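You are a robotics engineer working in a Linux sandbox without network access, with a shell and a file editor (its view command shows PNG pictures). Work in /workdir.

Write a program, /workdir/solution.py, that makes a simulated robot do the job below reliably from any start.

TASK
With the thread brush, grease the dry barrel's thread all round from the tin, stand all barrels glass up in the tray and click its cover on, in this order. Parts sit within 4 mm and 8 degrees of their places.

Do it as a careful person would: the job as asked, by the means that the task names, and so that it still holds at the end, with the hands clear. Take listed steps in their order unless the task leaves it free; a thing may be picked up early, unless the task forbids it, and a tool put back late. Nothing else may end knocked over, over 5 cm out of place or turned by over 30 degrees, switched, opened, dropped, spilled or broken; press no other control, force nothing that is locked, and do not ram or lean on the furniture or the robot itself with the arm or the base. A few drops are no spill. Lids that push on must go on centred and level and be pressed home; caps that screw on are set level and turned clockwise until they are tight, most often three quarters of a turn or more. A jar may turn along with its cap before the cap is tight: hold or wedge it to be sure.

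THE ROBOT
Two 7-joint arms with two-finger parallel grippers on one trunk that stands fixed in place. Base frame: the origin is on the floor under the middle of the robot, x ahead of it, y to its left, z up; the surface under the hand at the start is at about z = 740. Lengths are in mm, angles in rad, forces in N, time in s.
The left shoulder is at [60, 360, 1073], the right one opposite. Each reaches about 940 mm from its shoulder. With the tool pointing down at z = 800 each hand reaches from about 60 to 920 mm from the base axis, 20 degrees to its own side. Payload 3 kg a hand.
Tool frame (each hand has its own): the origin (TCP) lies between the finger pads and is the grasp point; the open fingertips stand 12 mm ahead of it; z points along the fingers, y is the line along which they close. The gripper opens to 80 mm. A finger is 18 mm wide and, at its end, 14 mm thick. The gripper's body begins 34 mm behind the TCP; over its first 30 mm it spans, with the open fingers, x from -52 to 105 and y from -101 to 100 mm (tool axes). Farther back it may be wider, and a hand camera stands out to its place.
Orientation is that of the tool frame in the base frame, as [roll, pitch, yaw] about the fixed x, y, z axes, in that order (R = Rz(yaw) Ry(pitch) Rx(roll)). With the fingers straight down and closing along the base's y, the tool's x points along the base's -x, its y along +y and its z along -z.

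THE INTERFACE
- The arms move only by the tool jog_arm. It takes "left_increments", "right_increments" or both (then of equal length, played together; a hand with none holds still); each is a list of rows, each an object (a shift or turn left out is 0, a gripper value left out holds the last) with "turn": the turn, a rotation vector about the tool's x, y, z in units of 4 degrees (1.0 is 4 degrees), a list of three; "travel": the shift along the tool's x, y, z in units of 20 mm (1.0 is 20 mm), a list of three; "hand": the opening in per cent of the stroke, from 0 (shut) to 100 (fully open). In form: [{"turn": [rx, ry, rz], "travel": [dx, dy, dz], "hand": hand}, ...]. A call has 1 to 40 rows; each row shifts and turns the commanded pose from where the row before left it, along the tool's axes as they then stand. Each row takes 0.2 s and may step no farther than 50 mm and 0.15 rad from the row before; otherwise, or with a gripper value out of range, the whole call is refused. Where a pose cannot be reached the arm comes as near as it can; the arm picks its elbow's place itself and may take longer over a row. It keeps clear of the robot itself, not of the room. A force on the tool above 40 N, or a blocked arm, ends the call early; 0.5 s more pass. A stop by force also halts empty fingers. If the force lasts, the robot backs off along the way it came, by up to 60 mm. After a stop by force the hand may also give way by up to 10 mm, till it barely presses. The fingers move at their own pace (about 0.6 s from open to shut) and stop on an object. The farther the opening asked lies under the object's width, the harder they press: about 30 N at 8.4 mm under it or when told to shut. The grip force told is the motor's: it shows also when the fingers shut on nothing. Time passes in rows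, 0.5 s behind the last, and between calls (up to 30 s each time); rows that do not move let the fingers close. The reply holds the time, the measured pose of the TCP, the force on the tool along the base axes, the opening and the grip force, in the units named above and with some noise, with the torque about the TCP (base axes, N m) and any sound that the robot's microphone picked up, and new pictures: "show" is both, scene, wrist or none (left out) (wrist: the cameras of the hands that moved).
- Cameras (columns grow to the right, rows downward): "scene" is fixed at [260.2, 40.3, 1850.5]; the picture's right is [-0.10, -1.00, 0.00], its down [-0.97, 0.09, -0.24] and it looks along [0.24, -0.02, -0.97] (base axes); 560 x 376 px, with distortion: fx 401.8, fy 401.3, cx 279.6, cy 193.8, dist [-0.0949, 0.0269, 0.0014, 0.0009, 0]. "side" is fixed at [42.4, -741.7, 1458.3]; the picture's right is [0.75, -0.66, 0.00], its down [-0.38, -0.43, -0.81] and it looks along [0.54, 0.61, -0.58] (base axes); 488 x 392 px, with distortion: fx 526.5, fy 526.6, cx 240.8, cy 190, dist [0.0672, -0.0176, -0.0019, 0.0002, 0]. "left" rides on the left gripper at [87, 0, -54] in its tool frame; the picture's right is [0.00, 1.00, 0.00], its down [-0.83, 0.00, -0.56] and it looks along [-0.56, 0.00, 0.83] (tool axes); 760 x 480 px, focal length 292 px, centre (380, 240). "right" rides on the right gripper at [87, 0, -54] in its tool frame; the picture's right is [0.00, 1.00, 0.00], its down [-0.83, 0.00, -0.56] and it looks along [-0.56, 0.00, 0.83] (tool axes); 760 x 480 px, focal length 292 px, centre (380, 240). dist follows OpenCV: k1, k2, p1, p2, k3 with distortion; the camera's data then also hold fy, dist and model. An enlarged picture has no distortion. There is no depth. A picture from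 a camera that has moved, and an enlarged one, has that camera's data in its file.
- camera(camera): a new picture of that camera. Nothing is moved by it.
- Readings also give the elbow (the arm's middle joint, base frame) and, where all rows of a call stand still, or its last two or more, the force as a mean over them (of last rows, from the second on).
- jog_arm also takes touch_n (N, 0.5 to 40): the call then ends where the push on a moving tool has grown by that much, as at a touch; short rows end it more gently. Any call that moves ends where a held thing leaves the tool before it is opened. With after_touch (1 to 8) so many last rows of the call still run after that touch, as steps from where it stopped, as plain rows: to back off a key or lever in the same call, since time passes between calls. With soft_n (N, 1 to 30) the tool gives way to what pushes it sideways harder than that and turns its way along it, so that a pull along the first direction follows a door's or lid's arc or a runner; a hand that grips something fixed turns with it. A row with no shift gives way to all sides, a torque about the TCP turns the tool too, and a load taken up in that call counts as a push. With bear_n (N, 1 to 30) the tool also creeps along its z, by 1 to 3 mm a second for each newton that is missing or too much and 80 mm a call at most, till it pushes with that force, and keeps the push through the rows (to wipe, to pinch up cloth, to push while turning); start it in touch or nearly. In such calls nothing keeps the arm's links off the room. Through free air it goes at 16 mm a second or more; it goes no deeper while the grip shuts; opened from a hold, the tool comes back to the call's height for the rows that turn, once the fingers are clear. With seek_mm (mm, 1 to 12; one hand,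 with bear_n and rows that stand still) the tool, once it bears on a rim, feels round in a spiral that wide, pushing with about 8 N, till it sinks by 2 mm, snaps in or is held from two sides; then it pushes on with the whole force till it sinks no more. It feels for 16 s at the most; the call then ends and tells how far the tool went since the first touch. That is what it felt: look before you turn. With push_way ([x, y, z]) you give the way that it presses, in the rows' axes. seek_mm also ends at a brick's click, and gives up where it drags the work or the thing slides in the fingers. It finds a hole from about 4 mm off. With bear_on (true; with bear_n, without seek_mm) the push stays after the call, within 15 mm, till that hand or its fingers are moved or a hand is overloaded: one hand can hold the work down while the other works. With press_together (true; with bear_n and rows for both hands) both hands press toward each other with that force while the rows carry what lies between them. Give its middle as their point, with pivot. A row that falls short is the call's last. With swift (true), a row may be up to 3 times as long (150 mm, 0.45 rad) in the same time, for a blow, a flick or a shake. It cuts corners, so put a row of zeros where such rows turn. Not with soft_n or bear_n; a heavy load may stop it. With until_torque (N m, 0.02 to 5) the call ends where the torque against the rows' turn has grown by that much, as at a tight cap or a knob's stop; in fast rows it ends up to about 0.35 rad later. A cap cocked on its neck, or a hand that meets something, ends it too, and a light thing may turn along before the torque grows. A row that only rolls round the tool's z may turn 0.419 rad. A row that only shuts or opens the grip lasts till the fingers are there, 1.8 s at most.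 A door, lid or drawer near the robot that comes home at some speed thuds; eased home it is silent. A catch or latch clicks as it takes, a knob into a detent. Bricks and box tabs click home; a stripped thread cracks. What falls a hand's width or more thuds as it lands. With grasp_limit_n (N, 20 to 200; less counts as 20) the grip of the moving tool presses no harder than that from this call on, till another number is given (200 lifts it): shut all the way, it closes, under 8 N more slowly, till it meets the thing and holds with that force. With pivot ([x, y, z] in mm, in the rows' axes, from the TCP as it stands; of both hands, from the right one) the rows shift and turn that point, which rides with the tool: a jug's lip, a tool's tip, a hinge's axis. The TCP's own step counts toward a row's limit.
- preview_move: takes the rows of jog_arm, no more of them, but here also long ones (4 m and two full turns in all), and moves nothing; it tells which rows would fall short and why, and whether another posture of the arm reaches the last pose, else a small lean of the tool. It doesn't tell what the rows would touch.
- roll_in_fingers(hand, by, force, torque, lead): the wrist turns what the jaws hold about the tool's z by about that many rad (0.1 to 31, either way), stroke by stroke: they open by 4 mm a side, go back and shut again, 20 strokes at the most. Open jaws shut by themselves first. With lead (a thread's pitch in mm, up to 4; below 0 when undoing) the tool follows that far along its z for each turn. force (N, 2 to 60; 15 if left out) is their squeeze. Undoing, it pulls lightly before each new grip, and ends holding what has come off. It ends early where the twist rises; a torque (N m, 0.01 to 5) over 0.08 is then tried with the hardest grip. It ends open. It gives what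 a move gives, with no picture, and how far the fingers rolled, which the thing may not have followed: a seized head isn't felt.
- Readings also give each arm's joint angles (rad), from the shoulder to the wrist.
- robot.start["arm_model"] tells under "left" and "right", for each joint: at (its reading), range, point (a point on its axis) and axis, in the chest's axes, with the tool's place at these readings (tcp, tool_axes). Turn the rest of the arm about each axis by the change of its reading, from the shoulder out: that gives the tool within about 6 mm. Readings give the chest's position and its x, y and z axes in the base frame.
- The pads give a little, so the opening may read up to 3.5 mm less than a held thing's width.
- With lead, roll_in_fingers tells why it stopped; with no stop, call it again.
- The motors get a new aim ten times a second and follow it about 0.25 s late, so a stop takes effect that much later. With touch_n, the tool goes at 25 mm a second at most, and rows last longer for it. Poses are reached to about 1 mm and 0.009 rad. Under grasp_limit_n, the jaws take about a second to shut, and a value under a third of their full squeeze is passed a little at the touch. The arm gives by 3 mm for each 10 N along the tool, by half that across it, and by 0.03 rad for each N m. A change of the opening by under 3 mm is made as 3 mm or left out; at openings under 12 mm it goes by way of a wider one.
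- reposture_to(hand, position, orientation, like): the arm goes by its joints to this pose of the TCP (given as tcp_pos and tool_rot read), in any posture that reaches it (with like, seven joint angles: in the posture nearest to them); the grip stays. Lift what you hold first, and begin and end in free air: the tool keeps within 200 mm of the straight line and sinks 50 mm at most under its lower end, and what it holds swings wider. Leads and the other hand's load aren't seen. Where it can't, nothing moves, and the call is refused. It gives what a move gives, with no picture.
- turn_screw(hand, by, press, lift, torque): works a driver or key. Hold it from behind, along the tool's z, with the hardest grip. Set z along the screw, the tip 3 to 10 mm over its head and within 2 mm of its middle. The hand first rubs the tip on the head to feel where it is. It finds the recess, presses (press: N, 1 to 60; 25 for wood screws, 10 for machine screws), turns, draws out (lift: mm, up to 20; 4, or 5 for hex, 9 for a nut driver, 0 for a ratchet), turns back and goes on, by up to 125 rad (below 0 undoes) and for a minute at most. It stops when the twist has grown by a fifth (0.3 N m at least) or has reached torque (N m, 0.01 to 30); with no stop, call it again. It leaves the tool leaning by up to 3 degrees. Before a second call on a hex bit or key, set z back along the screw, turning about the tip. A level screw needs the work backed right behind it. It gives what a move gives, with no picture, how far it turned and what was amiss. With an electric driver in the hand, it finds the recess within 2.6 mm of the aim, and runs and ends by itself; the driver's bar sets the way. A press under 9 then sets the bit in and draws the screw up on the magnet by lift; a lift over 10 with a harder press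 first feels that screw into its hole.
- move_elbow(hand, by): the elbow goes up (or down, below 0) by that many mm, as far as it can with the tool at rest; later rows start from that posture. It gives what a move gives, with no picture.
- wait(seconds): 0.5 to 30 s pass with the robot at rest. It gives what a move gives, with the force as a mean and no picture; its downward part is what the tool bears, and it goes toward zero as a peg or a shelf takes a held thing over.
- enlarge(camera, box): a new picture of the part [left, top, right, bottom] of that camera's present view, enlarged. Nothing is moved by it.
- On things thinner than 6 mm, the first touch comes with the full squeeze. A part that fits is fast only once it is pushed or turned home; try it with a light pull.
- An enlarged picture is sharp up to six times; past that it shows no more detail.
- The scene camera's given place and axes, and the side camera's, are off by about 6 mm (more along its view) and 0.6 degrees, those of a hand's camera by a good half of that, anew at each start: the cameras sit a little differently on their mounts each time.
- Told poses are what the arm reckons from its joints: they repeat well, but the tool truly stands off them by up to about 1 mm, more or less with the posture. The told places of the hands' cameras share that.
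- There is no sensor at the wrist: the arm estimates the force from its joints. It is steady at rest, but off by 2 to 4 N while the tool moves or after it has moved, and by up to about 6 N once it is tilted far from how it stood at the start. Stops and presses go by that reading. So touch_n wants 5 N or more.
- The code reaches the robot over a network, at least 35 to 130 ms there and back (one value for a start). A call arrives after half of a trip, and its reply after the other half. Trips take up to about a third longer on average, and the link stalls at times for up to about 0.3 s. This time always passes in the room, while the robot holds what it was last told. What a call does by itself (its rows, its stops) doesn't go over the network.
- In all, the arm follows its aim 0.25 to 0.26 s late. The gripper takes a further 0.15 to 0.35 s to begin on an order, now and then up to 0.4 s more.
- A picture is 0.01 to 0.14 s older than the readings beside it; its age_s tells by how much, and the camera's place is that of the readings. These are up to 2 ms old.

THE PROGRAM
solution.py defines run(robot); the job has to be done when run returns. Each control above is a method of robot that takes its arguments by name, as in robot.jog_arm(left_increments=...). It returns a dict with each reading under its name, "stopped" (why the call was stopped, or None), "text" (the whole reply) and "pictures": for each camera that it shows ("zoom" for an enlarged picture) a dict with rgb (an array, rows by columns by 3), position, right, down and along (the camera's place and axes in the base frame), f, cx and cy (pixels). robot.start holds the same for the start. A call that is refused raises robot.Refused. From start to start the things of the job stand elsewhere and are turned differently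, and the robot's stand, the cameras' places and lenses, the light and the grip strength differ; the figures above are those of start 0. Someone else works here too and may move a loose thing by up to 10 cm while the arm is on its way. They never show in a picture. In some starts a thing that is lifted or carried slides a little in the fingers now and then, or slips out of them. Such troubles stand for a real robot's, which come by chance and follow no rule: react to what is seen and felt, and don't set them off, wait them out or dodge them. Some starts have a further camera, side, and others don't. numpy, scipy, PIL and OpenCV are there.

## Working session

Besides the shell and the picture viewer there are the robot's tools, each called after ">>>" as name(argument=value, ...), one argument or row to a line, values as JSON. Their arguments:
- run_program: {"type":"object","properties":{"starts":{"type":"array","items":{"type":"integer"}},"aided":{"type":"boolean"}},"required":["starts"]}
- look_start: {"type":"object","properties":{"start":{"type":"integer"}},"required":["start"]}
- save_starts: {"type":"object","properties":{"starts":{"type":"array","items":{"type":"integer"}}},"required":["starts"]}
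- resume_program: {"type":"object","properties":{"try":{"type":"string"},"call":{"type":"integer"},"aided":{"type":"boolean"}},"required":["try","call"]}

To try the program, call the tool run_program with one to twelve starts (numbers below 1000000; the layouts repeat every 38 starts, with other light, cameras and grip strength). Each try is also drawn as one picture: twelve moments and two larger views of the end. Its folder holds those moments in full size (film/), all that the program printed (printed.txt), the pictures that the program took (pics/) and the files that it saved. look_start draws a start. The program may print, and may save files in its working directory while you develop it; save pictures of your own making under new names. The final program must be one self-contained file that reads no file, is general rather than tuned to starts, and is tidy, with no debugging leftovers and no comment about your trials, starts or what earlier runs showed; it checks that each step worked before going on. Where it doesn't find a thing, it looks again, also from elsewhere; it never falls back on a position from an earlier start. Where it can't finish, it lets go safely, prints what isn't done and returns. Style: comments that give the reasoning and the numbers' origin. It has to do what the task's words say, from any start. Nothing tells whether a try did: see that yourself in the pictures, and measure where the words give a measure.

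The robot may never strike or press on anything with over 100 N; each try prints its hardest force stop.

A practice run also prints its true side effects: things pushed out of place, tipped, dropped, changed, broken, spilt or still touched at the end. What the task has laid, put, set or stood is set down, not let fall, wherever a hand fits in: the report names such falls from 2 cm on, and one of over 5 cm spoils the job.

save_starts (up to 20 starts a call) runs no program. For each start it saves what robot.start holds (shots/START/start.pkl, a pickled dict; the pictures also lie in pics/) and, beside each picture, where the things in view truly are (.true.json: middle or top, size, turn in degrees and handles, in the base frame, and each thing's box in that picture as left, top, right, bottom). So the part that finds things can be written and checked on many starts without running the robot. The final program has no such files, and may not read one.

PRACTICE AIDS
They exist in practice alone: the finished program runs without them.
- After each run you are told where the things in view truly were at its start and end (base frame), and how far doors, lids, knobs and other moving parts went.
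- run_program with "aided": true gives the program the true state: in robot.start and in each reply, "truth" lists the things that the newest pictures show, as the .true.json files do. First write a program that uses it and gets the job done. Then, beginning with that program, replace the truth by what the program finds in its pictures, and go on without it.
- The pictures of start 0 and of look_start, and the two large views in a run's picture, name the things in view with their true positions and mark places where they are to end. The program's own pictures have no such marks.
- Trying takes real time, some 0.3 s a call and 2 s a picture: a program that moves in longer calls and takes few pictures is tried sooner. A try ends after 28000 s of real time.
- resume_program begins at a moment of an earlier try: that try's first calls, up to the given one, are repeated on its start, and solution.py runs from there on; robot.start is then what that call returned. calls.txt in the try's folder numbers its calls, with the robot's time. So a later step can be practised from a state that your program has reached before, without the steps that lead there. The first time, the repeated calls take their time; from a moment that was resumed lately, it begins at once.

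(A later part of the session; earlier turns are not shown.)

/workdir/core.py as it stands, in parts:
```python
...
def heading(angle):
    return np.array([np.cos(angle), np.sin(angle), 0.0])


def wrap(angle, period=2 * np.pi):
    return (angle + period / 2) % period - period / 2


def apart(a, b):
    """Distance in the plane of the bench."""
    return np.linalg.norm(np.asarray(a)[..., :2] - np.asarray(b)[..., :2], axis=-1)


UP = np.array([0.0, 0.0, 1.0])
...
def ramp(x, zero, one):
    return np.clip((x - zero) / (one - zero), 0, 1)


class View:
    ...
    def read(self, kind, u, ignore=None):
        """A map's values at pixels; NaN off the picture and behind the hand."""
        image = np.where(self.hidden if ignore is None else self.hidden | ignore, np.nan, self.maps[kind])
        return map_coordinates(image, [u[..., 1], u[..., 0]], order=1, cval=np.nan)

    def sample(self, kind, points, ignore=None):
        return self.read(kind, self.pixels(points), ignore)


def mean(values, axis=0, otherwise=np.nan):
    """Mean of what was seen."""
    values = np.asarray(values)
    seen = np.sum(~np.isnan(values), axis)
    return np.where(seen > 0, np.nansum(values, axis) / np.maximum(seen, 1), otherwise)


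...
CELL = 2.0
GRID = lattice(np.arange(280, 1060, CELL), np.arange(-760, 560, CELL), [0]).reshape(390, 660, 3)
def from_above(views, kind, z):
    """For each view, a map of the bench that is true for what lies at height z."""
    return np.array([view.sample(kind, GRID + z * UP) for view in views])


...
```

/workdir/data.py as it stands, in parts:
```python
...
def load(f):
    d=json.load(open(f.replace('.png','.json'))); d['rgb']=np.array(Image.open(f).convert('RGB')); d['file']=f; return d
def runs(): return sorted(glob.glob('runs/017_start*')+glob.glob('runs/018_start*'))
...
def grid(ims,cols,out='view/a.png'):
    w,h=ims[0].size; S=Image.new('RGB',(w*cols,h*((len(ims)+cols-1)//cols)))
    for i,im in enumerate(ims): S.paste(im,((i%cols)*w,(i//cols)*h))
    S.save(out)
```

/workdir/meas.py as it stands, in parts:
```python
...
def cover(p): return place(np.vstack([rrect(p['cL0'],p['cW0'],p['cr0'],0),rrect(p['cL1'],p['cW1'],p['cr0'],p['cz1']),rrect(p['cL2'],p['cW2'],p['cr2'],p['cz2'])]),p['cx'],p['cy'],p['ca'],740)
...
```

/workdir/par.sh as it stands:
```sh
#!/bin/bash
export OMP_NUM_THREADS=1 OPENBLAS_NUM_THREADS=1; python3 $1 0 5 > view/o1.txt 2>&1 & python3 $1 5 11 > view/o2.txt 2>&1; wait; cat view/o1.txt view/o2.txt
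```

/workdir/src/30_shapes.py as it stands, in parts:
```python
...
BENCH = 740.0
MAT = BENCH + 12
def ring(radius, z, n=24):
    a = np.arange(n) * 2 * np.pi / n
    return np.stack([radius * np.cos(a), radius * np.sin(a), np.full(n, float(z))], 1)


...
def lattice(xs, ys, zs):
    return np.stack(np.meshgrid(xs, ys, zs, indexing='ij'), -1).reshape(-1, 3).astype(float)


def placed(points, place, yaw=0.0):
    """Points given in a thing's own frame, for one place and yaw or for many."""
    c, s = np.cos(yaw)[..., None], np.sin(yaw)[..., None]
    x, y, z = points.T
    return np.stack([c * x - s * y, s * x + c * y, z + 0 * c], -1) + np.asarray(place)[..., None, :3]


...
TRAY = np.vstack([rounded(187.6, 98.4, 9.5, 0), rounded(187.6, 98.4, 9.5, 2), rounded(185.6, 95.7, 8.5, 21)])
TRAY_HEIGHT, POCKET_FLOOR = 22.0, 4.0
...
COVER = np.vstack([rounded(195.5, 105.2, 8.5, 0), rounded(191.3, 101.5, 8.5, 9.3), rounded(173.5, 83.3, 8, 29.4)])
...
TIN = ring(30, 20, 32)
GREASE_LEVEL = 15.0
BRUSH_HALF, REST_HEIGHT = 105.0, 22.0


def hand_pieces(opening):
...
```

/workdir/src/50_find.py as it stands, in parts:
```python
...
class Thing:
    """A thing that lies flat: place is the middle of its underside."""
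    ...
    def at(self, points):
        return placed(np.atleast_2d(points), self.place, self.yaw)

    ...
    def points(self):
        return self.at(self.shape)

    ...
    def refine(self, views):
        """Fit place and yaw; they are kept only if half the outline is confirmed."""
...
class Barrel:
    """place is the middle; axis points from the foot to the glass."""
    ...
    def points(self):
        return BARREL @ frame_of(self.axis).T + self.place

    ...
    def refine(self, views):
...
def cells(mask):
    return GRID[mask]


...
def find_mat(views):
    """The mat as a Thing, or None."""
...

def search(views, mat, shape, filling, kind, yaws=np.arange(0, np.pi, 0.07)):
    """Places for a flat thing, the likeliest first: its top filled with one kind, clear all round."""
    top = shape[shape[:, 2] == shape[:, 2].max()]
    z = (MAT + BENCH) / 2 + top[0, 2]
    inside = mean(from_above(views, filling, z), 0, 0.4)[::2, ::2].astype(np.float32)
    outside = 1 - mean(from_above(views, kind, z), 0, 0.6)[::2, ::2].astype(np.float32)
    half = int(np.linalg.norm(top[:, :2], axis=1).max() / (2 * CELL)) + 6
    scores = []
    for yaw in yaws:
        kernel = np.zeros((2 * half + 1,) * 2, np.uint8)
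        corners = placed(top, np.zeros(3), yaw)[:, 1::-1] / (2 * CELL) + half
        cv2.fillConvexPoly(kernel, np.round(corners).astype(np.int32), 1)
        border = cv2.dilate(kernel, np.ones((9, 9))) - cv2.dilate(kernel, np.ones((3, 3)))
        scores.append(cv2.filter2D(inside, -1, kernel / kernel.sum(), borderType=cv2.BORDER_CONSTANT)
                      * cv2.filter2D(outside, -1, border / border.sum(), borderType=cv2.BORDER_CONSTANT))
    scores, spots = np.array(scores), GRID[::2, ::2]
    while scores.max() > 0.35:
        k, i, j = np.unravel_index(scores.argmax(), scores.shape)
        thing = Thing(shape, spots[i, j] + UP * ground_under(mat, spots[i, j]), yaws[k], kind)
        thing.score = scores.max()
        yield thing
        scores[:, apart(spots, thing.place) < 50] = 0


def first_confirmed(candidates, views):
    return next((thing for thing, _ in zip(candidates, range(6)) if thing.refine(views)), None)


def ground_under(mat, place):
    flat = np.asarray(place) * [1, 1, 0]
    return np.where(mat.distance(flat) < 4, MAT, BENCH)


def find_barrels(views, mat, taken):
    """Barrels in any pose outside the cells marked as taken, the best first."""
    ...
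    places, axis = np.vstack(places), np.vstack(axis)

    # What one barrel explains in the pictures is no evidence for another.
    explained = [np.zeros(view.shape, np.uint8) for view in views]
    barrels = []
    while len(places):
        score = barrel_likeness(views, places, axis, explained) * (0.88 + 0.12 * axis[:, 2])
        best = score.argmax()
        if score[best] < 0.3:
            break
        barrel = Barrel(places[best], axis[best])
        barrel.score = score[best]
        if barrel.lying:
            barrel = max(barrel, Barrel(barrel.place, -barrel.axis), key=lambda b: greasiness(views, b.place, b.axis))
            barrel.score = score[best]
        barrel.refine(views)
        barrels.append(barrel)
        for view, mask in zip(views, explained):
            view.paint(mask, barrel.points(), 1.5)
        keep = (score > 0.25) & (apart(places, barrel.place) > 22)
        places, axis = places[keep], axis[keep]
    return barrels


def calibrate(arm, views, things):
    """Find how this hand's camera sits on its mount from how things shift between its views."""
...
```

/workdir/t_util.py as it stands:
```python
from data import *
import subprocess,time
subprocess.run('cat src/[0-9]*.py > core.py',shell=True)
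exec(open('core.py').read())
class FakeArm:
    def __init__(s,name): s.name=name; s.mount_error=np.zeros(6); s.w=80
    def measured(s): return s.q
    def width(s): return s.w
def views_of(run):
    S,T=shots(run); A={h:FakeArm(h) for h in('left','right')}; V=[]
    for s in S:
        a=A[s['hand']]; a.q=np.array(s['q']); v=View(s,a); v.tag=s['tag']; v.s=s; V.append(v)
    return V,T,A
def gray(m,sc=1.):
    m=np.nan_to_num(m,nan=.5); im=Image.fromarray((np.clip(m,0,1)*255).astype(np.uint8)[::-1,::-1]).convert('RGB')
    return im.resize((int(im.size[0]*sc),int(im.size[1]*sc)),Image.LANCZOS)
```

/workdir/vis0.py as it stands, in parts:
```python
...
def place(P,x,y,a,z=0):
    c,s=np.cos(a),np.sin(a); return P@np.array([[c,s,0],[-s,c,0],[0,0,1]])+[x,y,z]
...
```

View /workdir/view/a.png

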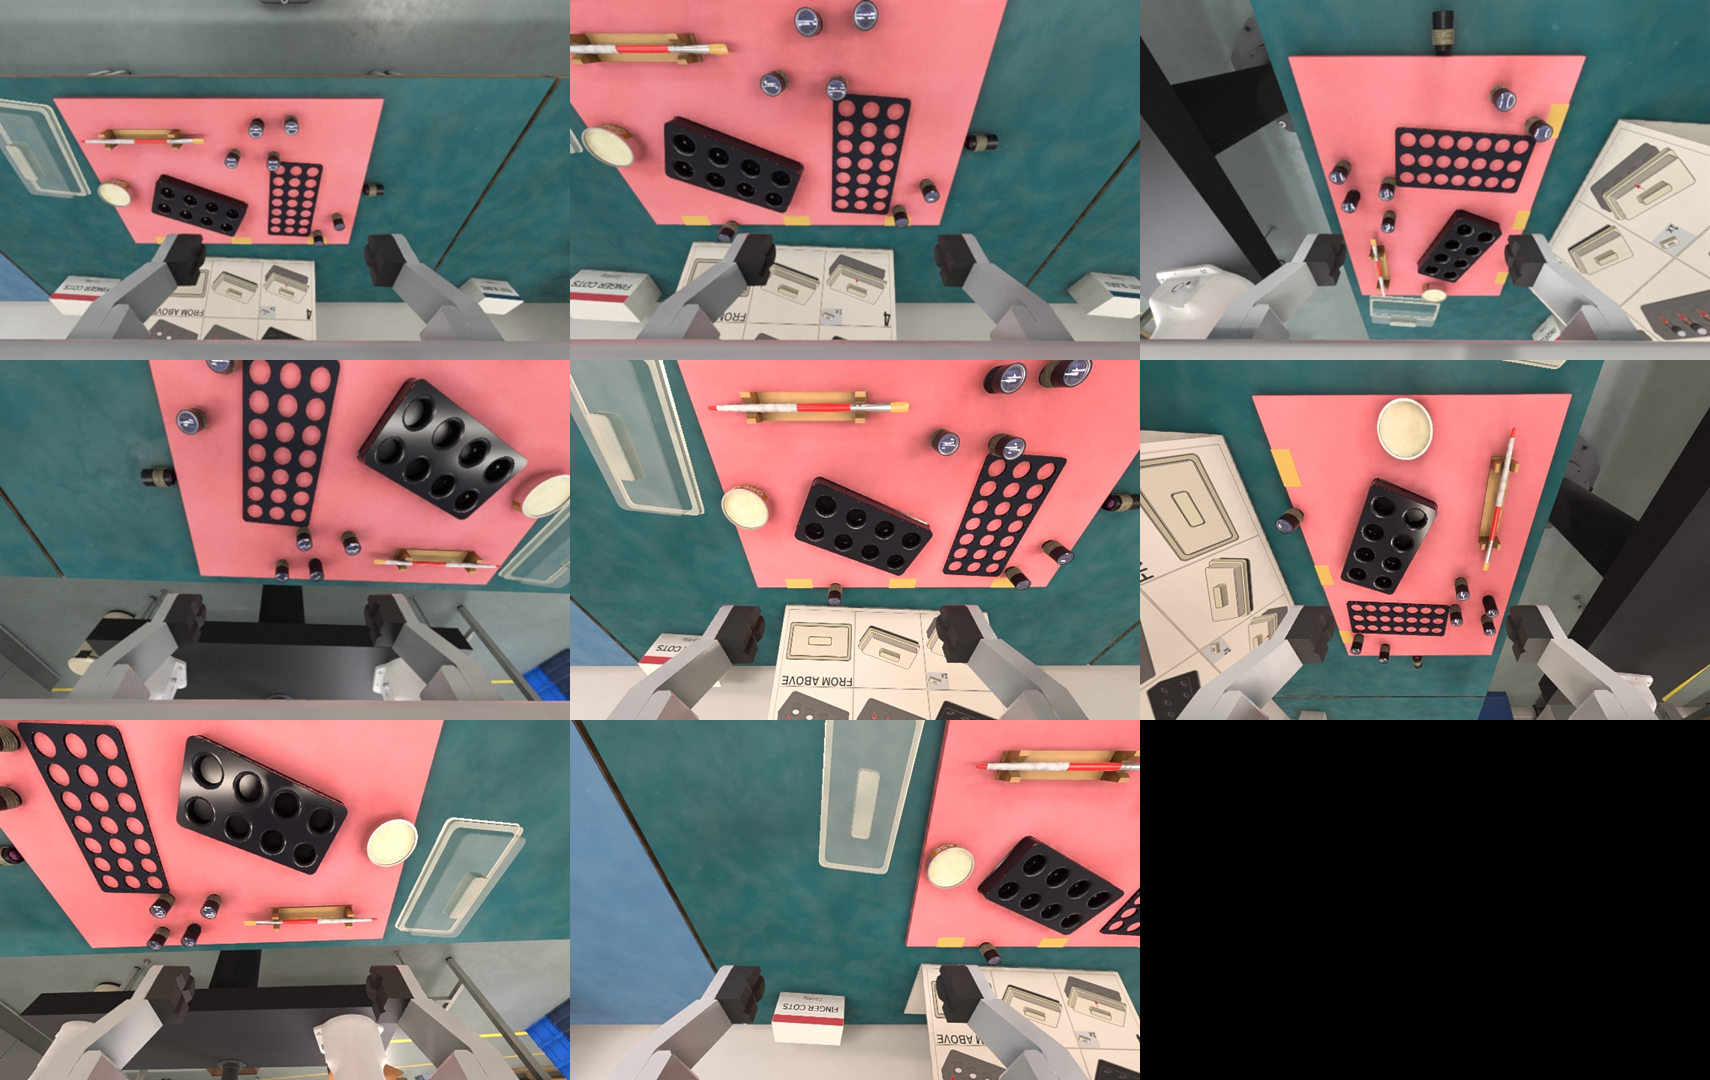

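```bash
cd /workdir && python3 - <<'E'
import re
s=open('src/50_find.py').read()
s=s.replace("if score[best] < 0.3:","if score[best] < 0.62:").replace("keep = (score > 0.25)","keep = (score > 0.4)")
s+='''
class Backdrop:
    """The leaflet and whatever else stands behind the mat. The leaflet leans back by 27 degrees."""

    def __init__(self, views, mat, cover):
        covered = np.fmin.reduce(from_above(views, 'thing', BENCH + 1)) > 0.5
        paper = mean(from_above(views, 'pale', BENCH + 1), 0, 0.0) > 0.3
        behind = (GRID[..., 0] > mat.place[0]) & (mat.distance(GRID) > 0) & (cover.distance(GRID) > 10)
        solid = cv2.morphologyEx((covered & paper & behind).astype(np.uint8), cv2.MORPH_OPEN, np.ones((7, 7)))
        solid = np.maximum.accumulate(solid, 0)
        self.gaps = cv2.distanceTransform(1 - solid, cv2.DIST_L2, 5).clip(0, 500) * CELL

    def distance(self, points):
        foot = points[..., :2] - np.maximum(points[..., 2:] - BENCH, 0) * [np.tan(0.44), 0]
        index = np.moveaxis((foot - GRID[0, 0, :2]) / CELL, -1, 0)
        return map_coordinates(self.gaps, index, order=1, mode='nearest') * np.cos(0.44)


def find_brush(views):
    """The brush as a Thing, x toward the tuft, found by the red middle of its handle; or None."""
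    found = []
    for z in (MAT + REST_HEIGHT, MAT + 4, BENCH + 4):
        red = mean(from_above(views, 'red', z), 0, 0.0)
        count, labels, stats, _ = cv2.connectedComponentsWithStats((red > 0.4).astype(np.uint8))
        for k in np.flatnonzero(stats[1:, 4] > 30) + 1:
            middle, size, angle = cv2.minAreaRect(cells(labels == k)[:, :2].astype(np.float32))
            if 40 < max(size) < 70 and min(size) < 15:
                found.append((red[labels == k].mean(), (*middle, z), np.radians(angle + 90 * (size[1] > size[0]))))
    if not found:
        return None
    _, middle, yaw = max(found)
    butt = lattice(np.arange(-115, -97, 3), [0], [0])
    yaw = max(yaw, yaw + np.pi, key=lambda a: mean([mean(v.sample('thing', placed(butt, middle, a))) for v in views]))
    brush = Thing(RED_HANDLE, middle - RED_HANDLE[:, 0].mean() * heading(yaw), wrap(yaw), 'red')
    return brush if brush.refine(views) else None
'''
open('src/50_find.py','w').write(s)
s=open('src/30_shapes.py').read()
s=s.replace("BRUSH_HALF, REST_HEIGHT = 105.0, 22.0\n","BRUSH_HALF, REST_HEIGHT = 105.0, 22.0\nRED_HANDLE = np.vstack([ring(4.0, -13, 12), ring(3.6, 44, 12)])[:, ::-1]\n")
open('src/30_shapes.py','w').write(s)
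E
cat > t_find.py <<'E'
exec(open('t_util.py').read())
import sys,pickle,warnings
def err(th,t,per=180): return np.r_[th.place[:2]-t['centre'][:2],wrap(np.degrees(th.yaw)-t['yaw'],per)].round(1).tolist()
for r in runs()[int(sys.argv[1]):int(sys.argv[2])]:
    VV,T,A=views_of(r); V=[v for v in VV if v.tag in('first','survey')]; N={t['name']:t for t in T}
    t0=time.time(); mat=find_mat(V)
    tray=next(search(V,mat,TRAY,'dark','thing')); [calibrate(A[h],V,[tray]) for h in A]; tray.refine(V); c0=[A[h].mount_error.copy() for h in A]; mat=find_mat(V)
    tin=first_confirmed(search(V,mat,TIN,'pale','pale',[0.]),V); cov=first_confirmed(search(V,mat,COVER,'film','film'),V)
    back=Backdrop(V,mat,cov); brush=find_brush(V)
    taken=(tray.distance(GRID)<8)|(mat.distance(GRID)>110)|(GRID[...,0]<mat.at(mat.shape)[:,0].min()-35)|(back.distance(GRID)<6)
    B=find_barrels(V,mat,taken)
    c=[calibrate(A[h],V,[tray]+[b for b in B if b.upright]) for h in A]
    lf=N['tray leaflet']; foot=placed(lattice([-200,0,200],[-96.5],[0]),np.r_[lf['centre'][:2],740],np.radians(lf['yaw']))-[30,0,0]
    print(r[-7:],len(B),'cal',np.round(c,2),'back',back.distance(foot).round(),'brush',brush and (err(brush,N['thread brush'],360),float(brush.place[2]),round(float(brush.confirmed),2)),round(time.time()-t0))
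    pickle.dump({h:A[h].mount_error for h in A},open(r+'/cal.pkl','wb'))
    E=[]
    for v in VV:
        if v.tag in('barrel','cal'):
            q=np.array(v.s['q']); t=min([t for t in v.s['truth'] if 'barrel' in t['name']],key=lambda t:apart(t['centre'],q))
            b0=min(B,key=lambda b:apart(b.place,t['centre'])); b=Barrel(b0.place,b0.axis); ok=b.refine([v])
            E.append(np.r_[(b.place-t['centre'])[:2],b.confirmed,b.likeness,(b0.place-t['centre'])[:2]])
    E=np.array(E); print('    hover err max',np.abs(E[:,:2]).max(0),'rms',np.sqrt((E[:,:2]**2).mean(0)),'min conf/like',E[:,2:4].min(0),'survey',np.abs(E[:,4:]).max(0),end=' ')
    for tag,th,n,per in(('tray',tray,'small blister tray',180),('cover',cov,'small clear cover',180),('brush',brush,'thread brush',360),('tin',tin,'grease tin',1e-9)):
        v=[v for v in VV if v.tag==tag]
        if th and v: th.refine(v); print(tag,err(th,N[n],per),round(float(th.confirmed),2),end=' ')
    print()
E
./par.sh t_find.py
```

```text
start43 8 cal [0.96 0.87] back [32. 30. 32.] brush None 11
    hover err max [74.8  26.42] rms [26.45  9.37] min conf/like [0. 0.] survey [74.8  26.42] tray [-0.0, 1.6, 0.0] 0.92 cover [0.7, 0.8, 0.7] 0.85 tin [0.2, 2.5, 0.0] 1.0 
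start42 8 cal [0.94 0.92] back [33. 32. 32.] brush ([1.4, 1.9, 0.1], 774.0, 0.68) 11
    hover err max [1.88 1.35] rms [1.04 0.58] min conf/like [0.43 0.64] survey [1.4  0.78] tray [1.5, 0.1, -0.0] 0.98 cover [1.3, 0.3, 0.2] 0.89 brush [0.5, -1.2, -0.7] 0.69 tin [0.5, 1.1, -0.0] 1.0 
start47 8 cal [0.93 0.93] back [34. 35. 32.] brush ([0.4, 2.3, 0.1], 774.0, 0.67) 12
    hover err max [1.48 1.29] rms [0.93 0.88] min conf/like [0.85 0.83] survey [1.14 1.53] tray [1.0, 0.9, 0.1] 0.99 cover [1.5, 0.8, 0.5] 0.89 brush [1.3, -0.9, 1.3] 0.6 tin [0.1, 1.1, 0.0] 0.73 
start52 8 cal [0.94 0.88] back [33. 34. 34.] brush ([0.3, 0.6, 0.3], 774.0, 0.5) 11
    hover err max [0.98 1.09] rms [0.53 0.53] min conf/like [0.73 0.59] survey [1.38 1.61] tray [0.9, 0.5, -0.1] 0.91 cover [1.2, 0.0, 0.3] 0.96 brush [0.2, -2.4, -1.0] 0.6 tin [0.6, 0.6, 0.0] 1.0 
start53 8 cal [0.91 0.88] back [55. 38. 33.] brush ([-0.4, -0.6, -0.0], 774.0, 0.69) 12
    hover err max [1.91 2.02] rms [0.91 1.01] min conf/like [0.23 0.7 ] survey [1.43 1.5 ] tray [-1.8, -1.2, -0.0] 0.93 cover [-0.3, -1.2, -0.3] 1.0 brush [-1.0, -2.8, -0.0] 0.76 tin [-2.5, -0.9, -0.0] 0.59 
Traceback (most recent call last):
  File "/workdir/t_find.py", line 9, in <module>
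    back=Backdrop(V,mat,cov); brush=find_brush(V)
  File "<string>", line 608, in __init__
AttributeError: 'NoneType' object has no attribute 'distance'
```

```bash
cd /workdir && cat > t_dbg.py <<'E'
exec(open('t_util.py').read())
import pickle
ims=[]
for r in ('runs/017_start43','runs/018_start53','runs/018_start58'):
    VV,T,A=views_of(r); V=[v for v in VV if v.tag in('first','survey')]; N={t['name']:t for t in T}
    for h,e in pickle.load(open(r+'/cal.pkl','rb')).items(): A[h].mount_error=e
    ims+=[gray(mean(from_above(V,'red',774)),.8),gray(np.fmin.reduce(from_above(V,'thing',741)),.8),gray(mean(from_above(V,'pale',741)),.8)]
    mat=find_mat(V)
    for k,c in zip(range(3),search(V,mat,COVER,'film','film')): c.refine(V); print(r[-2:],c.place,round(c.score,2),round(c.confirmed,2),N['small clear cover']['centre'])
grid(ims,3)
E
python3 t_dbg.py
```

```text
43 [ 854.07 -295.76  740.  ] 0.65 0.68 [855.0, -300.0, 762.0]
43 [ 804. -292.  740.] 0.51 0.3 [855.0, -300.0, 762.0]
43 [ 888. -256.  740.] 0.5 0.14 [855.0, -300.0, 762.0]
53 [ 720.5  -439.23  740.  ] 0.66 0.87 [721.0, -438.0, 762.0]
53 [ 742.79 -408.97  740.  ] 0.52 0.5 [721.0, -438.0, 762.0]
53 [ 668. -444.  740.] 0.46 0.16 [721.0, -438.0, 762.0]
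58 [ 840. -516.  740.] 0.51 0.22 [898.0, -517.0, 762.0]
58 [ 852. -452.  740.] 0.47 0.02 [898.0, -517.0, 762.0]
58 [ 904. -444.  740.] 0.46 0.14 [898.0, -517.0, 762.0]
```

View /workdir/view/a.png

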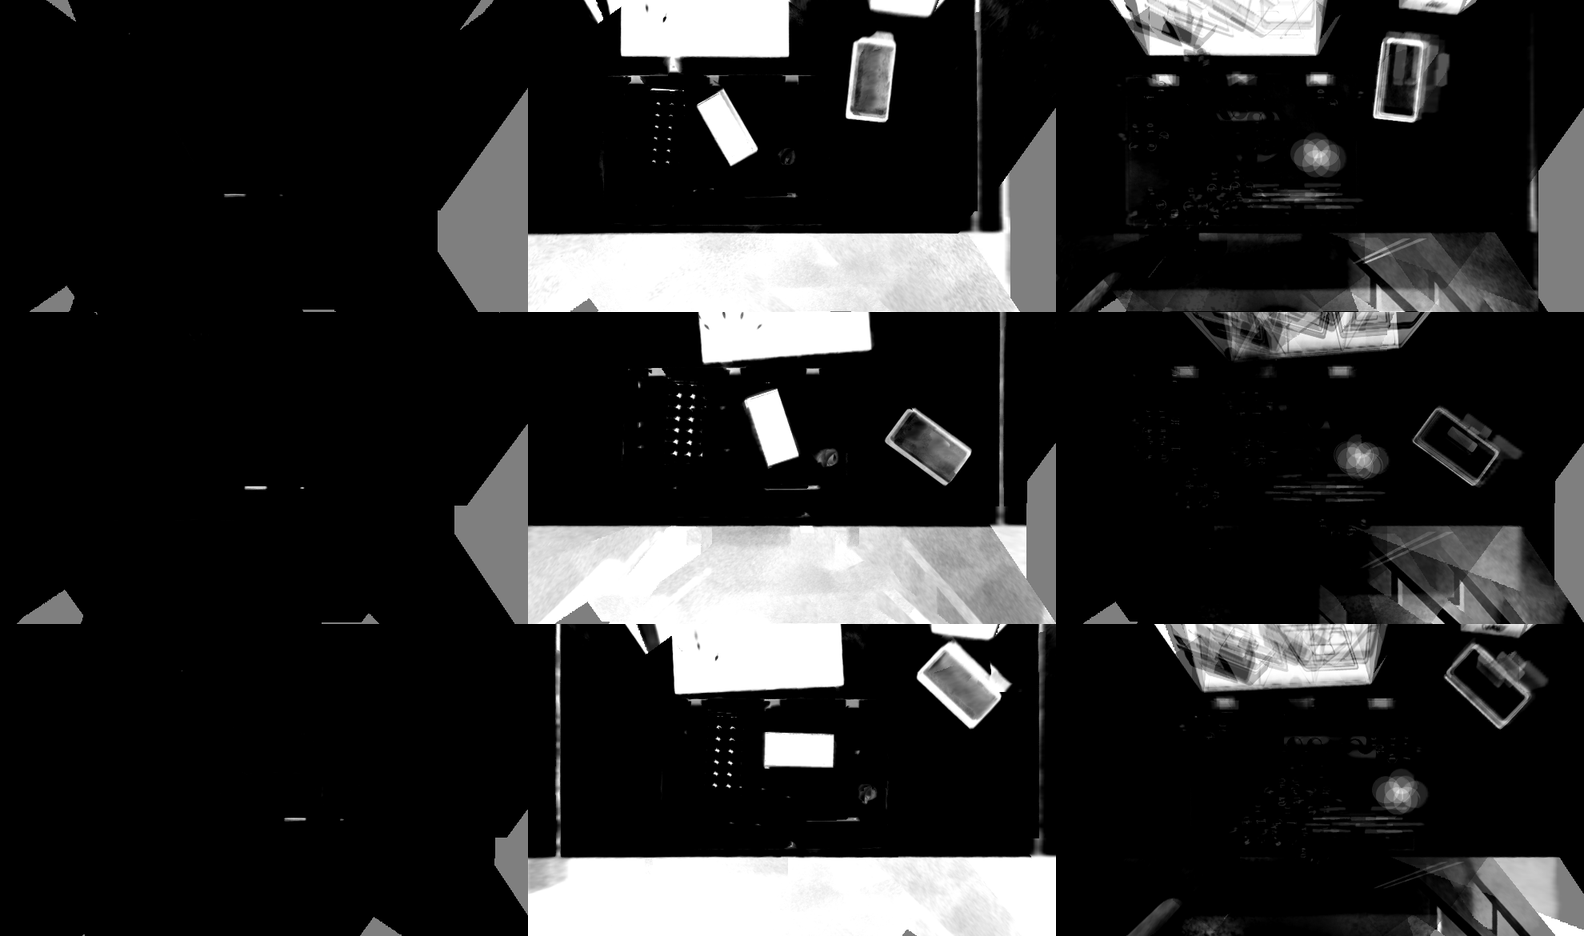

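```bash
cd /workdir && python3 - <<'E'
s=open('src/50_find.py').read()
a=s.index('def search('); b=s.index('def ground_under')
s=s[:a]+'''def footprints(views, mat):
    """Where the ground is covered in every view: things stand there, rather than just hide it."""
    ground = GRID + (ground_under(mat, GRID) + 1)[..., None] * UP
    return np.nan_to_num(np.fmin.reduce([view.sample('thing', ground) for view in views]), nan=0.4)


def search(shape, kind, mat, inside, outside, yaws=np.arange(0, np.pi, 0.07)):
    """Places for a flat thing, the likeliest first: one map high within its outline, the other round it."""
    inside, outside = (image[::2, ::2].astype(np.float32) for image in (inside, outside))
    half = int(np.linalg.norm(shape[:, :2], axis=1).max() / (2 * CELL)) + 6
    scores = []
    for yaw in yaws:
        kernel = np.zeros((2 * half + 1,) * 2, np.uint8)
        corners = placed(shape, np.zeros(3), yaw)[:, 1::-1] / (2 * CELL) + half
        cv2.fillConvexPoly(kernel, cv2.convexHull(np.round(corners).astype(np.int32)), 1)
        border = cv2.dilate(kernel, np.ones((9, 9))) - cv2.dilate(kernel, np.ones((3, 3)))
        scores.append(cv2.filter2D(inside, -1, kernel / kernel.sum(), borderType=cv2.BORDER_CONSTANT)
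                      * cv2.filter2D(outside, -1, border / border.sum(), borderType=cv2.BORDER_CONSTANT))
    scores, spots = np.array(scores), GRID[::2, ::2]
    for _ in range(6):
        k, i, j = np.unravel_index(scores.argmax(), scores.shape)
        if scores[k, i, j] > 0.3:
            yield Thing(shape, spots[i, j] + UP * ground_under(mat, spots[i, j]), yaws[k], kind)
        scores[:, apart(spots, spots[i, j]) < 50] = 0


def tray_places(views, mat):
    dark, thing = (mean(from_above(views, kind, MAT + TRAY_HEIGHT), 0, 0.4) for kind in ('dark', 'thing'))
    return search(TRAY, 'thing', mat, dark, 1 - thing)


def tin_places(views, mat):
    pale = mean(from_above(views, 'pale', MAT + GREASE_LEVEL), 0, 0.4)
    return search(TIN, 'pale', mat, pale, 1 - pale, [0.0])


def cover_places(views, mat):
    covered = ramp(footprints(views, mat), 0.1, 0.4)
    return search(COVER, 'film', mat, covered * (1 - mean(from_above(views, 'dark', MAT), 0, 0.4)), 1 - covered)


def first_confirmed(candidates, views):
    return next((thing for thing in candidates if thing.refine(views)), None)


'''+s[b:]
a=s.index('class Backdrop')
s=s[:a]+'''
class Backdrop:
    """The leaflet and whatever else stands behind the mat. The leaflet leans back by 27 degrees."""

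    def __init__(self, views, mat, cover):
        behind = (GRID[..., 0] > mat.place[0]) & (mat.distance(GRID) > 0) & (cover.distance(GRID) > 20)
        solid = ((footprints(views, mat) > 0.5) & behind).astype(np.uint8)
        # Whatever is no wider than a barrel does not belong to it.
        solid = np.maximum.accumulate(cv2.morphologyEx(solid, cv2.MORPH_OPEN, np.ones((7, 23))), 0)
        self.gaps = cv2.distanceTransform(1 - solid, cv2.DIST_L2, 5).clip(0, 500) * CELL - 3

    def distance(self, points):
        foot = points[..., :2] - np.maximum(points[..., 2:] - BENCH, 0) * [np.tan(0.44), 0]
        index = np.moveaxis((foot - GRID[0, 0, :2]) / CELL, -1, 0)
        return map_coordinates(self.gaps, index, order=1, mode='nearest') * np.cos(0.44)


def find_brush(views, heights=(MAT + REST_HEIGHT, MAT + 4, BENCH + 4)):
    """The brush, its x toward the tuft, or None. It is found by the red 57 mm of its handle."""
    found = []
    for z in heights:
        red = mean(from_above(views, 'red', z), 0, 0.0)
        count, labels, stats, _ = cv2.connectedComponentsWithStats((red > 0.25).astype(np.uint8))
        for k in np.flatnonzero(stats[1:, 4] > 30) + 1:
            spots, weights = cells(labels == k), red[labels == k]
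            spread, ways = np.linalg.eigh(np.cov(spots[:, :2].T, aweights=weights))
            width, length = np.sqrt(12 * spread)
            if 40 < length < 70 and width < 15:
                middle = np.average(spots, 0, weights) + z * UP
                found.append((weights.mean(), tuple(middle), np.arctan2(ways[1, 1], ways[0, 1])))
    if not found:
        return None
    _, middle, yaw = max(found)
    butt = lattice(np.arange(-115, -97, 3), [0], [0])
    yaw = max(yaw, yaw + np.pi, key=lambda a: mean([mean(v.sample('thing', placed(butt, middle, a))) for v in views]))
    return Thing(BRUSH, middle - RED_MIDDLE * heading(yaw), wrap(yaw))
'''
open('src/50_find.py','w').write(s)
s=open('src/30_shapes.py').read()
s=s.replace("BRUSH_HALF, REST_HEIGHT = 105.0, 22.0\nRED_HANDLE = np.vstack([ring(4.0, -13, 12), ring(3.6, 44, 12)])[:, ::-1]\n","BRUSH = lattice([-105, 105], [-4.5, 4.5], [-4.5, 4.5])\nBRUSH_HALF, RED_MIDDLE, REST_HEIGHT = 105.0, 15.5, 22.0\n")
open('src/30_shapes.py','w').write(s)
s=open('t_find.py').read()
s=s.replace("next(search(V,mat,TRAY,'dark','thing'))","next(tray_places(V,mat))").replace("search(V,mat,TIN,'pale','pale',[0.])","tin_places(V,mat)").replace("search(V,mat,COVER,'film','film')","cover_places(V,mat)")
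s=s.replace(",round(float(brush.confirmed),2))",",err(find_brush([v for v in VV if v.tag=='brush'],[774]),N['thread brush'],360))").replace("('brush',brush,'thread brush',360),","")
s=s.replace("print('    hover err max',np.abs(E[:,:2]).max(0),'rms',np.sqrt((E[:,:2]**2).mean(0)),'min conf/like',E[:,2:4].min(0),'survey',np.abs(E[:,4:]).max(0),end=' ')","print('    hov',np.abs(E[:,:2]).max().round(1),E[:,2:4].min(0),np.abs(E[:,4:]).max().round(1),end=' ')")
open('t_find.py','w').write(s)
E
./par.sh t_find.py
```

```text
start43 8 cal [0.96 0.87] back [28. 26. 26.] brush ([1.9, 4.6, 1.6], 774.0, [0.6, 7.4, 1.6]) 10
    hov 74.8 [0. 0.] 74.8 tray [-0.0, 1.6, 0.0] 0.92 cover [0.7, 0.8, 0.7] 0.85 tin [0.2, 2.5, -0.0] 1.0 
start42 8 cal [0.94 0.92] back [27. 26. 28.] brush ([1.7, 1.1, 0.4], 774.0, [0.8, 6.2, -0.2]) 11
    hov 1.9 [0.43 0.64] 1.4 tray [1.5, 0.1, -0.0] 0.98 cover [1.3, 0.3, 0.2] 0.89 tin [0.5, 1.1, -0.0] 1.0 
start47 8 cal [0.93 0.93] back [33. 28. 27.] brush ([0.2, 1.0, -0.7], 774.0, [0.2, 8.9, -0.6]) 11
    hov 1.5 [0.85 0.83] 1.5 tray [1.0, 0.9, 0.1] 0.99 cover [1.5, 0.8, 0.5] 0.89 tin [0.1, 1.1, 0.0] 0.72 
start52 8 cal [0.94 0.88] back [30. 27. -3.] brush ([0.9, 0.3, -0.4], 774.0, [0.9, 6.1, -0.1]) 10
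    hov 1.1 [0.73 0.59] 1.6 tray [0.9, 0.5, -0.1] 0.91 cover [1.2, 0.0, 0.3] 0.96 tin [0.6, 0.6, -0.0] 1.0 
start53 8 cal [0.91 0.88] back [31. 27. 24.] brush ([-0.5, -1.1, -0.0], 774.0, [-0.8, 2.1, -0.0]) 11
    hov 2.0 [0.23 0.7 ] 1.5 tray [-1.8, -1.2, -0.0] 0.93 cover [-0.3, -1.2, -0.3] 1.0 tin [-2.5, -0.9, -0.0] 0.59 
Traceback (most recent call last):
  File "/workdir/t_find.py", line 9, in <module>
    back=Backdrop(V,mat,cov); brush=find_brush(V)
  File "<string>", line 624, in __init__
AttributeError: 'NoneType' object has no attribute 'distance'
```

```bash
cd /workdir && cat > t_dbg.py <<'E'
exec(open('t_util.py').read())
import pickle
ims=[]
def g2(m): return Image.fromarray((np.clip(m,0,1)*255).astype(np.uint8)).convert('RGB')
for r in ('runs/017_start43','runs/018_start47','runs/018_start58'):
    VV,T,A=views_of(r); V=[v for v in VV if v.tag in('first','survey')]; N={t['name']:t for t in T}
    for h,e in pickle.load(open(r+'/cal.pkl','rb')).items(): A[h].mount_error=e
    if '58' in r:
        mat=find_mat(V)
        for c in cover_places(V,mat): c.refine(V); print(r[-2:],c.place,c.yaw,round(c.confirmed,2),N['small clear cover'])
        v=V[-1]
        ims+=[Image.fromarray(v.s['rgb']),g2(v.maps['film'])]
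    else:
        v=[v for v in VV if v.tag=='brush'][0]
        ims+=[Image.fromarray(v.s['rgb']),g2(v.maps['red'])]
grid([i.resize((608,384)) for i in ims],2)
E
python3 t_dbg.py
```

```text
58 [ 897.99 -517.36  740.  ] 0.815338297619211 0.65 {'name': 'small clear cover', 'centre': [898.0, -517.0, 762.0], 'size': [195.0, 105.0, 45.0], 'yaw': -133.0, 'tilt': 0, 'foot_top_z': [740.0, 785.0]}
58 [ 900. -576.  740.] 2.3800000000000003 0.34 {'name': 'small clear cover', 'centre': [898.0, -517.0, 762.0], 'size': [195.0, 105.0, 45.0], 'yaw': -133.0, 'tilt': 0, 'foot_top_z': [740.0, 785.0]}
58 [ 952. -128.  740.] 1.61 0.38 {'name': 'small clear cover', 'centre': [898.0, -517.0, 762.0], 'size': [195.0, 105.0, 45.0], 'yaw': -133.0, 'tilt': 0, 'foot_top_z': [740.0, 785.0]}
58 [ 856. -548.  740.] 2.5900000000000003 0.12 {'name': 'small clear cover', 'centre': [898.0, -517.0, 762.0], 'size': [195.0, 105.0, 45.0], 'yaw': -133.0, 'tilt': 0, 'foot_top_z': [740.0, 785.0]}
58 [ 912. -472.  740.] 2.3800000000000003 0.06 {'name': 'small clear cover', 'centre': [898.0, -517.0, 762.0], 'size': [195.0, 105.0, 45.0], 'yaw': -133.0, 'tilt': 0, 'foot_top_z': [740.0, 785.0]}
58 [944.  96. 740.] 1.61 0.37 {'name': 'small clear cover', 'centre': [898.0, -517.0, 762.0], 'size': [195.0, 105.0, 45.0], 'yaw': -133.0, 'tilt': 0, 'foot_top_z': [740.0, 785.0]}
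```

View /workdir/view/a.png

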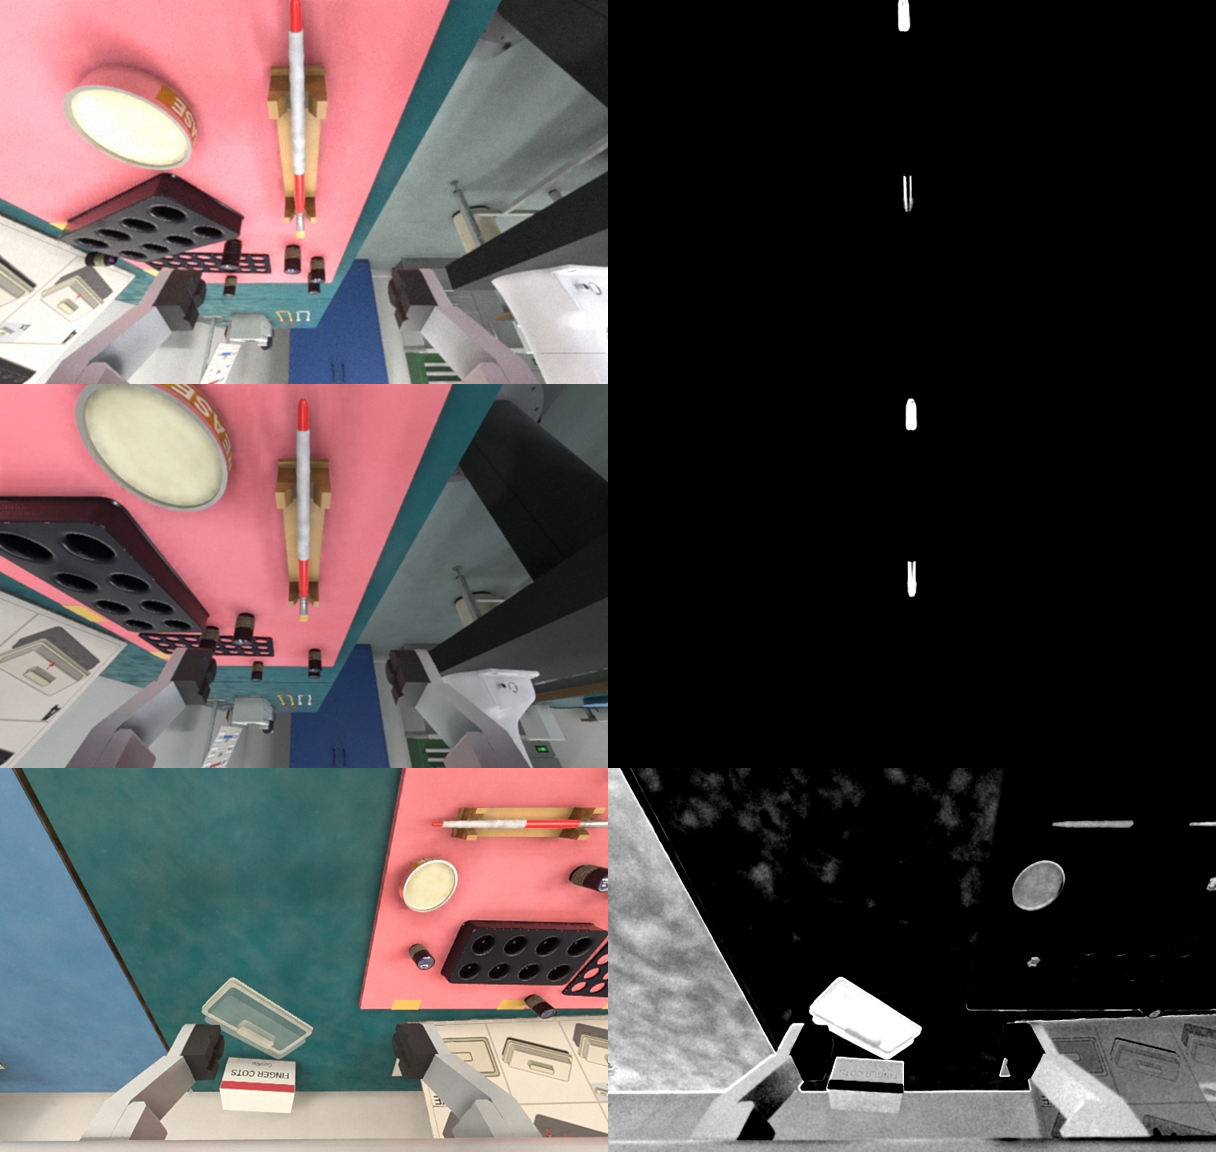

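```bash
cd /workdir
python3 - <<'E'
s=open('src/50_find.py').read()
s=s.replace('''    def __init__(self, views, mat, cover):
        behind = (GRID[..., 0] > mat.place[0]) & (mat.distance(GRID) > 0) & (cover.distance(GRID) > 20)
''','''    def __init__(self, views, mat, others):
        behind = (GRID[..., 0] > mat.place[0]) & (mat.distance(GRID) > 0)
        for thing in others:
            behind &= thing.distance(GRID) > 15
''')
open('src/50_find.py','w').write(s)
E
ls runs/012_start0/pics runs/013_start0/pics | grep png | tr '\n' ' '; cat runs/013_start0/solution.py | tail -62; cat runs/013_start0/printed.txt | head -40
```

```text
000_left.png 000_right.png 000_scene.png 000_side.png 020_zoom.png 022_zoom.png 025_zoom.png 029_zoom.png 032_zoom.png 034_zoom.png 036_zoom.png 039_zoom.png 041_zoom.png 043_zoom.png 036_zoom.png 039_zoom.png 041_zoom.png 050_zoom.png 053_zoom.png 055_zoom.png 069_zoom.png 072_zoom.png 074_zoom.png 078_zoom.png exec(open('/workdir/lib0.py').read())
def run(robot):
    b=Bot(robot); L,R='left','right'
    W=np.array([520,120,870.]); foot=W[2]-35.4
    g=np.radians(22); H=np.pi/2
    tip=np.array([-140*np.cos(g),0,140*np.sin(g)])
    def at(p,el,yaw=H):
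        q=P((0,0,0),yaw,g+el); q[:3]=np.array(p)-ori(q)@tip; return q
    el=np.radians(8)
    def side(off,h,past=5): return at((W[0]+off,W[1]+past,foot+h),el)
    b.q[R]=side(-24,9); b.cmd[R]=(b.q[R][:3].copy(),ori(b.q[R])); b.q[L]=P(W); b.cmd[L]=(W.copy(),ori(P(W)))
    def show(sg,angs):
        b.go(R,side(sg*24,9),side(sg*24,9,-25),side(0,-25,-25),say=False)
        for a in angs:
            b.go(L,P(W,a),say=False,rest=1); b.peek(R,(520,120,foot+12),20)
        b.go(R,side(0,9,-25),say=False)
    def one(sg,h,to,over=14.5):
        b.go(R,side(sg*24,h,-25),side(sg*24,h),say=False); b.go(R,side(sg*over,h),step=4,rest=1)
        r=b.go(L,P(W,to),astep=.11,say=False); b.say(R,r)
    b.go(L,P(W,0.6),say=False)
    b.go(R,side(-14.5,9),step=4,rest=1); r=b.go(L,P(W,-3.0),astep=.11,say=False); b.say(R,r)
    show(-1,(-3,-1.2,.6))
    one(1,9,-3.0); show(1,(-3,-1.2,.6))
    one(-1,16,-3.0); b.go(R,side(-24,16),side(-24,16,-25),say=False); one(1,16,.6); show(1,(.6,-1.2,-3))
    b.go(L,P(W,0),say=False,rest=1); b.peek(L,(520,100,foot+12),30)
right [505.5  -13.64 824.12   1.57   0.52   0.  ] err [ 0.4  0.5 -0.2] [-0.001 -0.     0.007] None F [-2.0, 0.5, -0.7] w 7.5 29.6 t 41.5 
right [505.5  -13.64 824.12   1.57   0.52   0.  ] err [ 0.3  0.7 -0.3] [-0.002  0.     0.009] None F [-2.4, 2.7, 0.0] w 7.5 29.9 t 48.7 
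right [534.5  -13.64 824.12   1.57   0.52   0.  ] err [0.5 0.6 0.6] [-0.002  0.002 -0.001] None F [1.1, 0.3, -0.8] w 7.5 30.1 t 61.9 
right [534.5  -13.64 824.12   1.57   0.52   0.  ] err [0.2 0.7 0.6] [-0.002  0.001  0.005] None F [0.8, 0.2, -1.3] w 7.5 30.3 t 69.1 
right [505.5  -13.64 831.12   1.57   0.52   0.  ] err [ 0.2  0.4 -0. ] [ 0.    -0.001  0.01 ] None F [-2.5, 1.1, 0.0] w 7.5 29.8 t 82.3 
right [505.5  -13.64 831.12   1.57   0.52   0.  ] err [ 0.5  0.5 -0. ] [-0.002 -0.001  0.006] None F [-0.6, 3.0, -1.2] w 7.5 29.8 t 89.5 
right [534.5  -13.64 831.12   1.57   0.52   0.  ] err [ 0.8  0.6 -0.2] [-0.002 -0.001 -0.003] None F [1.9, 0.4, -0.4] w 7.5 29.8 t 93.2 
right [534.5  -13.64 831.12   1.57   0.52   0.  ] err [ 0.9  0.5 -0.1] [-0.002  0.     0.002] None F [1.1, -0.6, -0.6] w 7.5 30.2 t 100.4 
```

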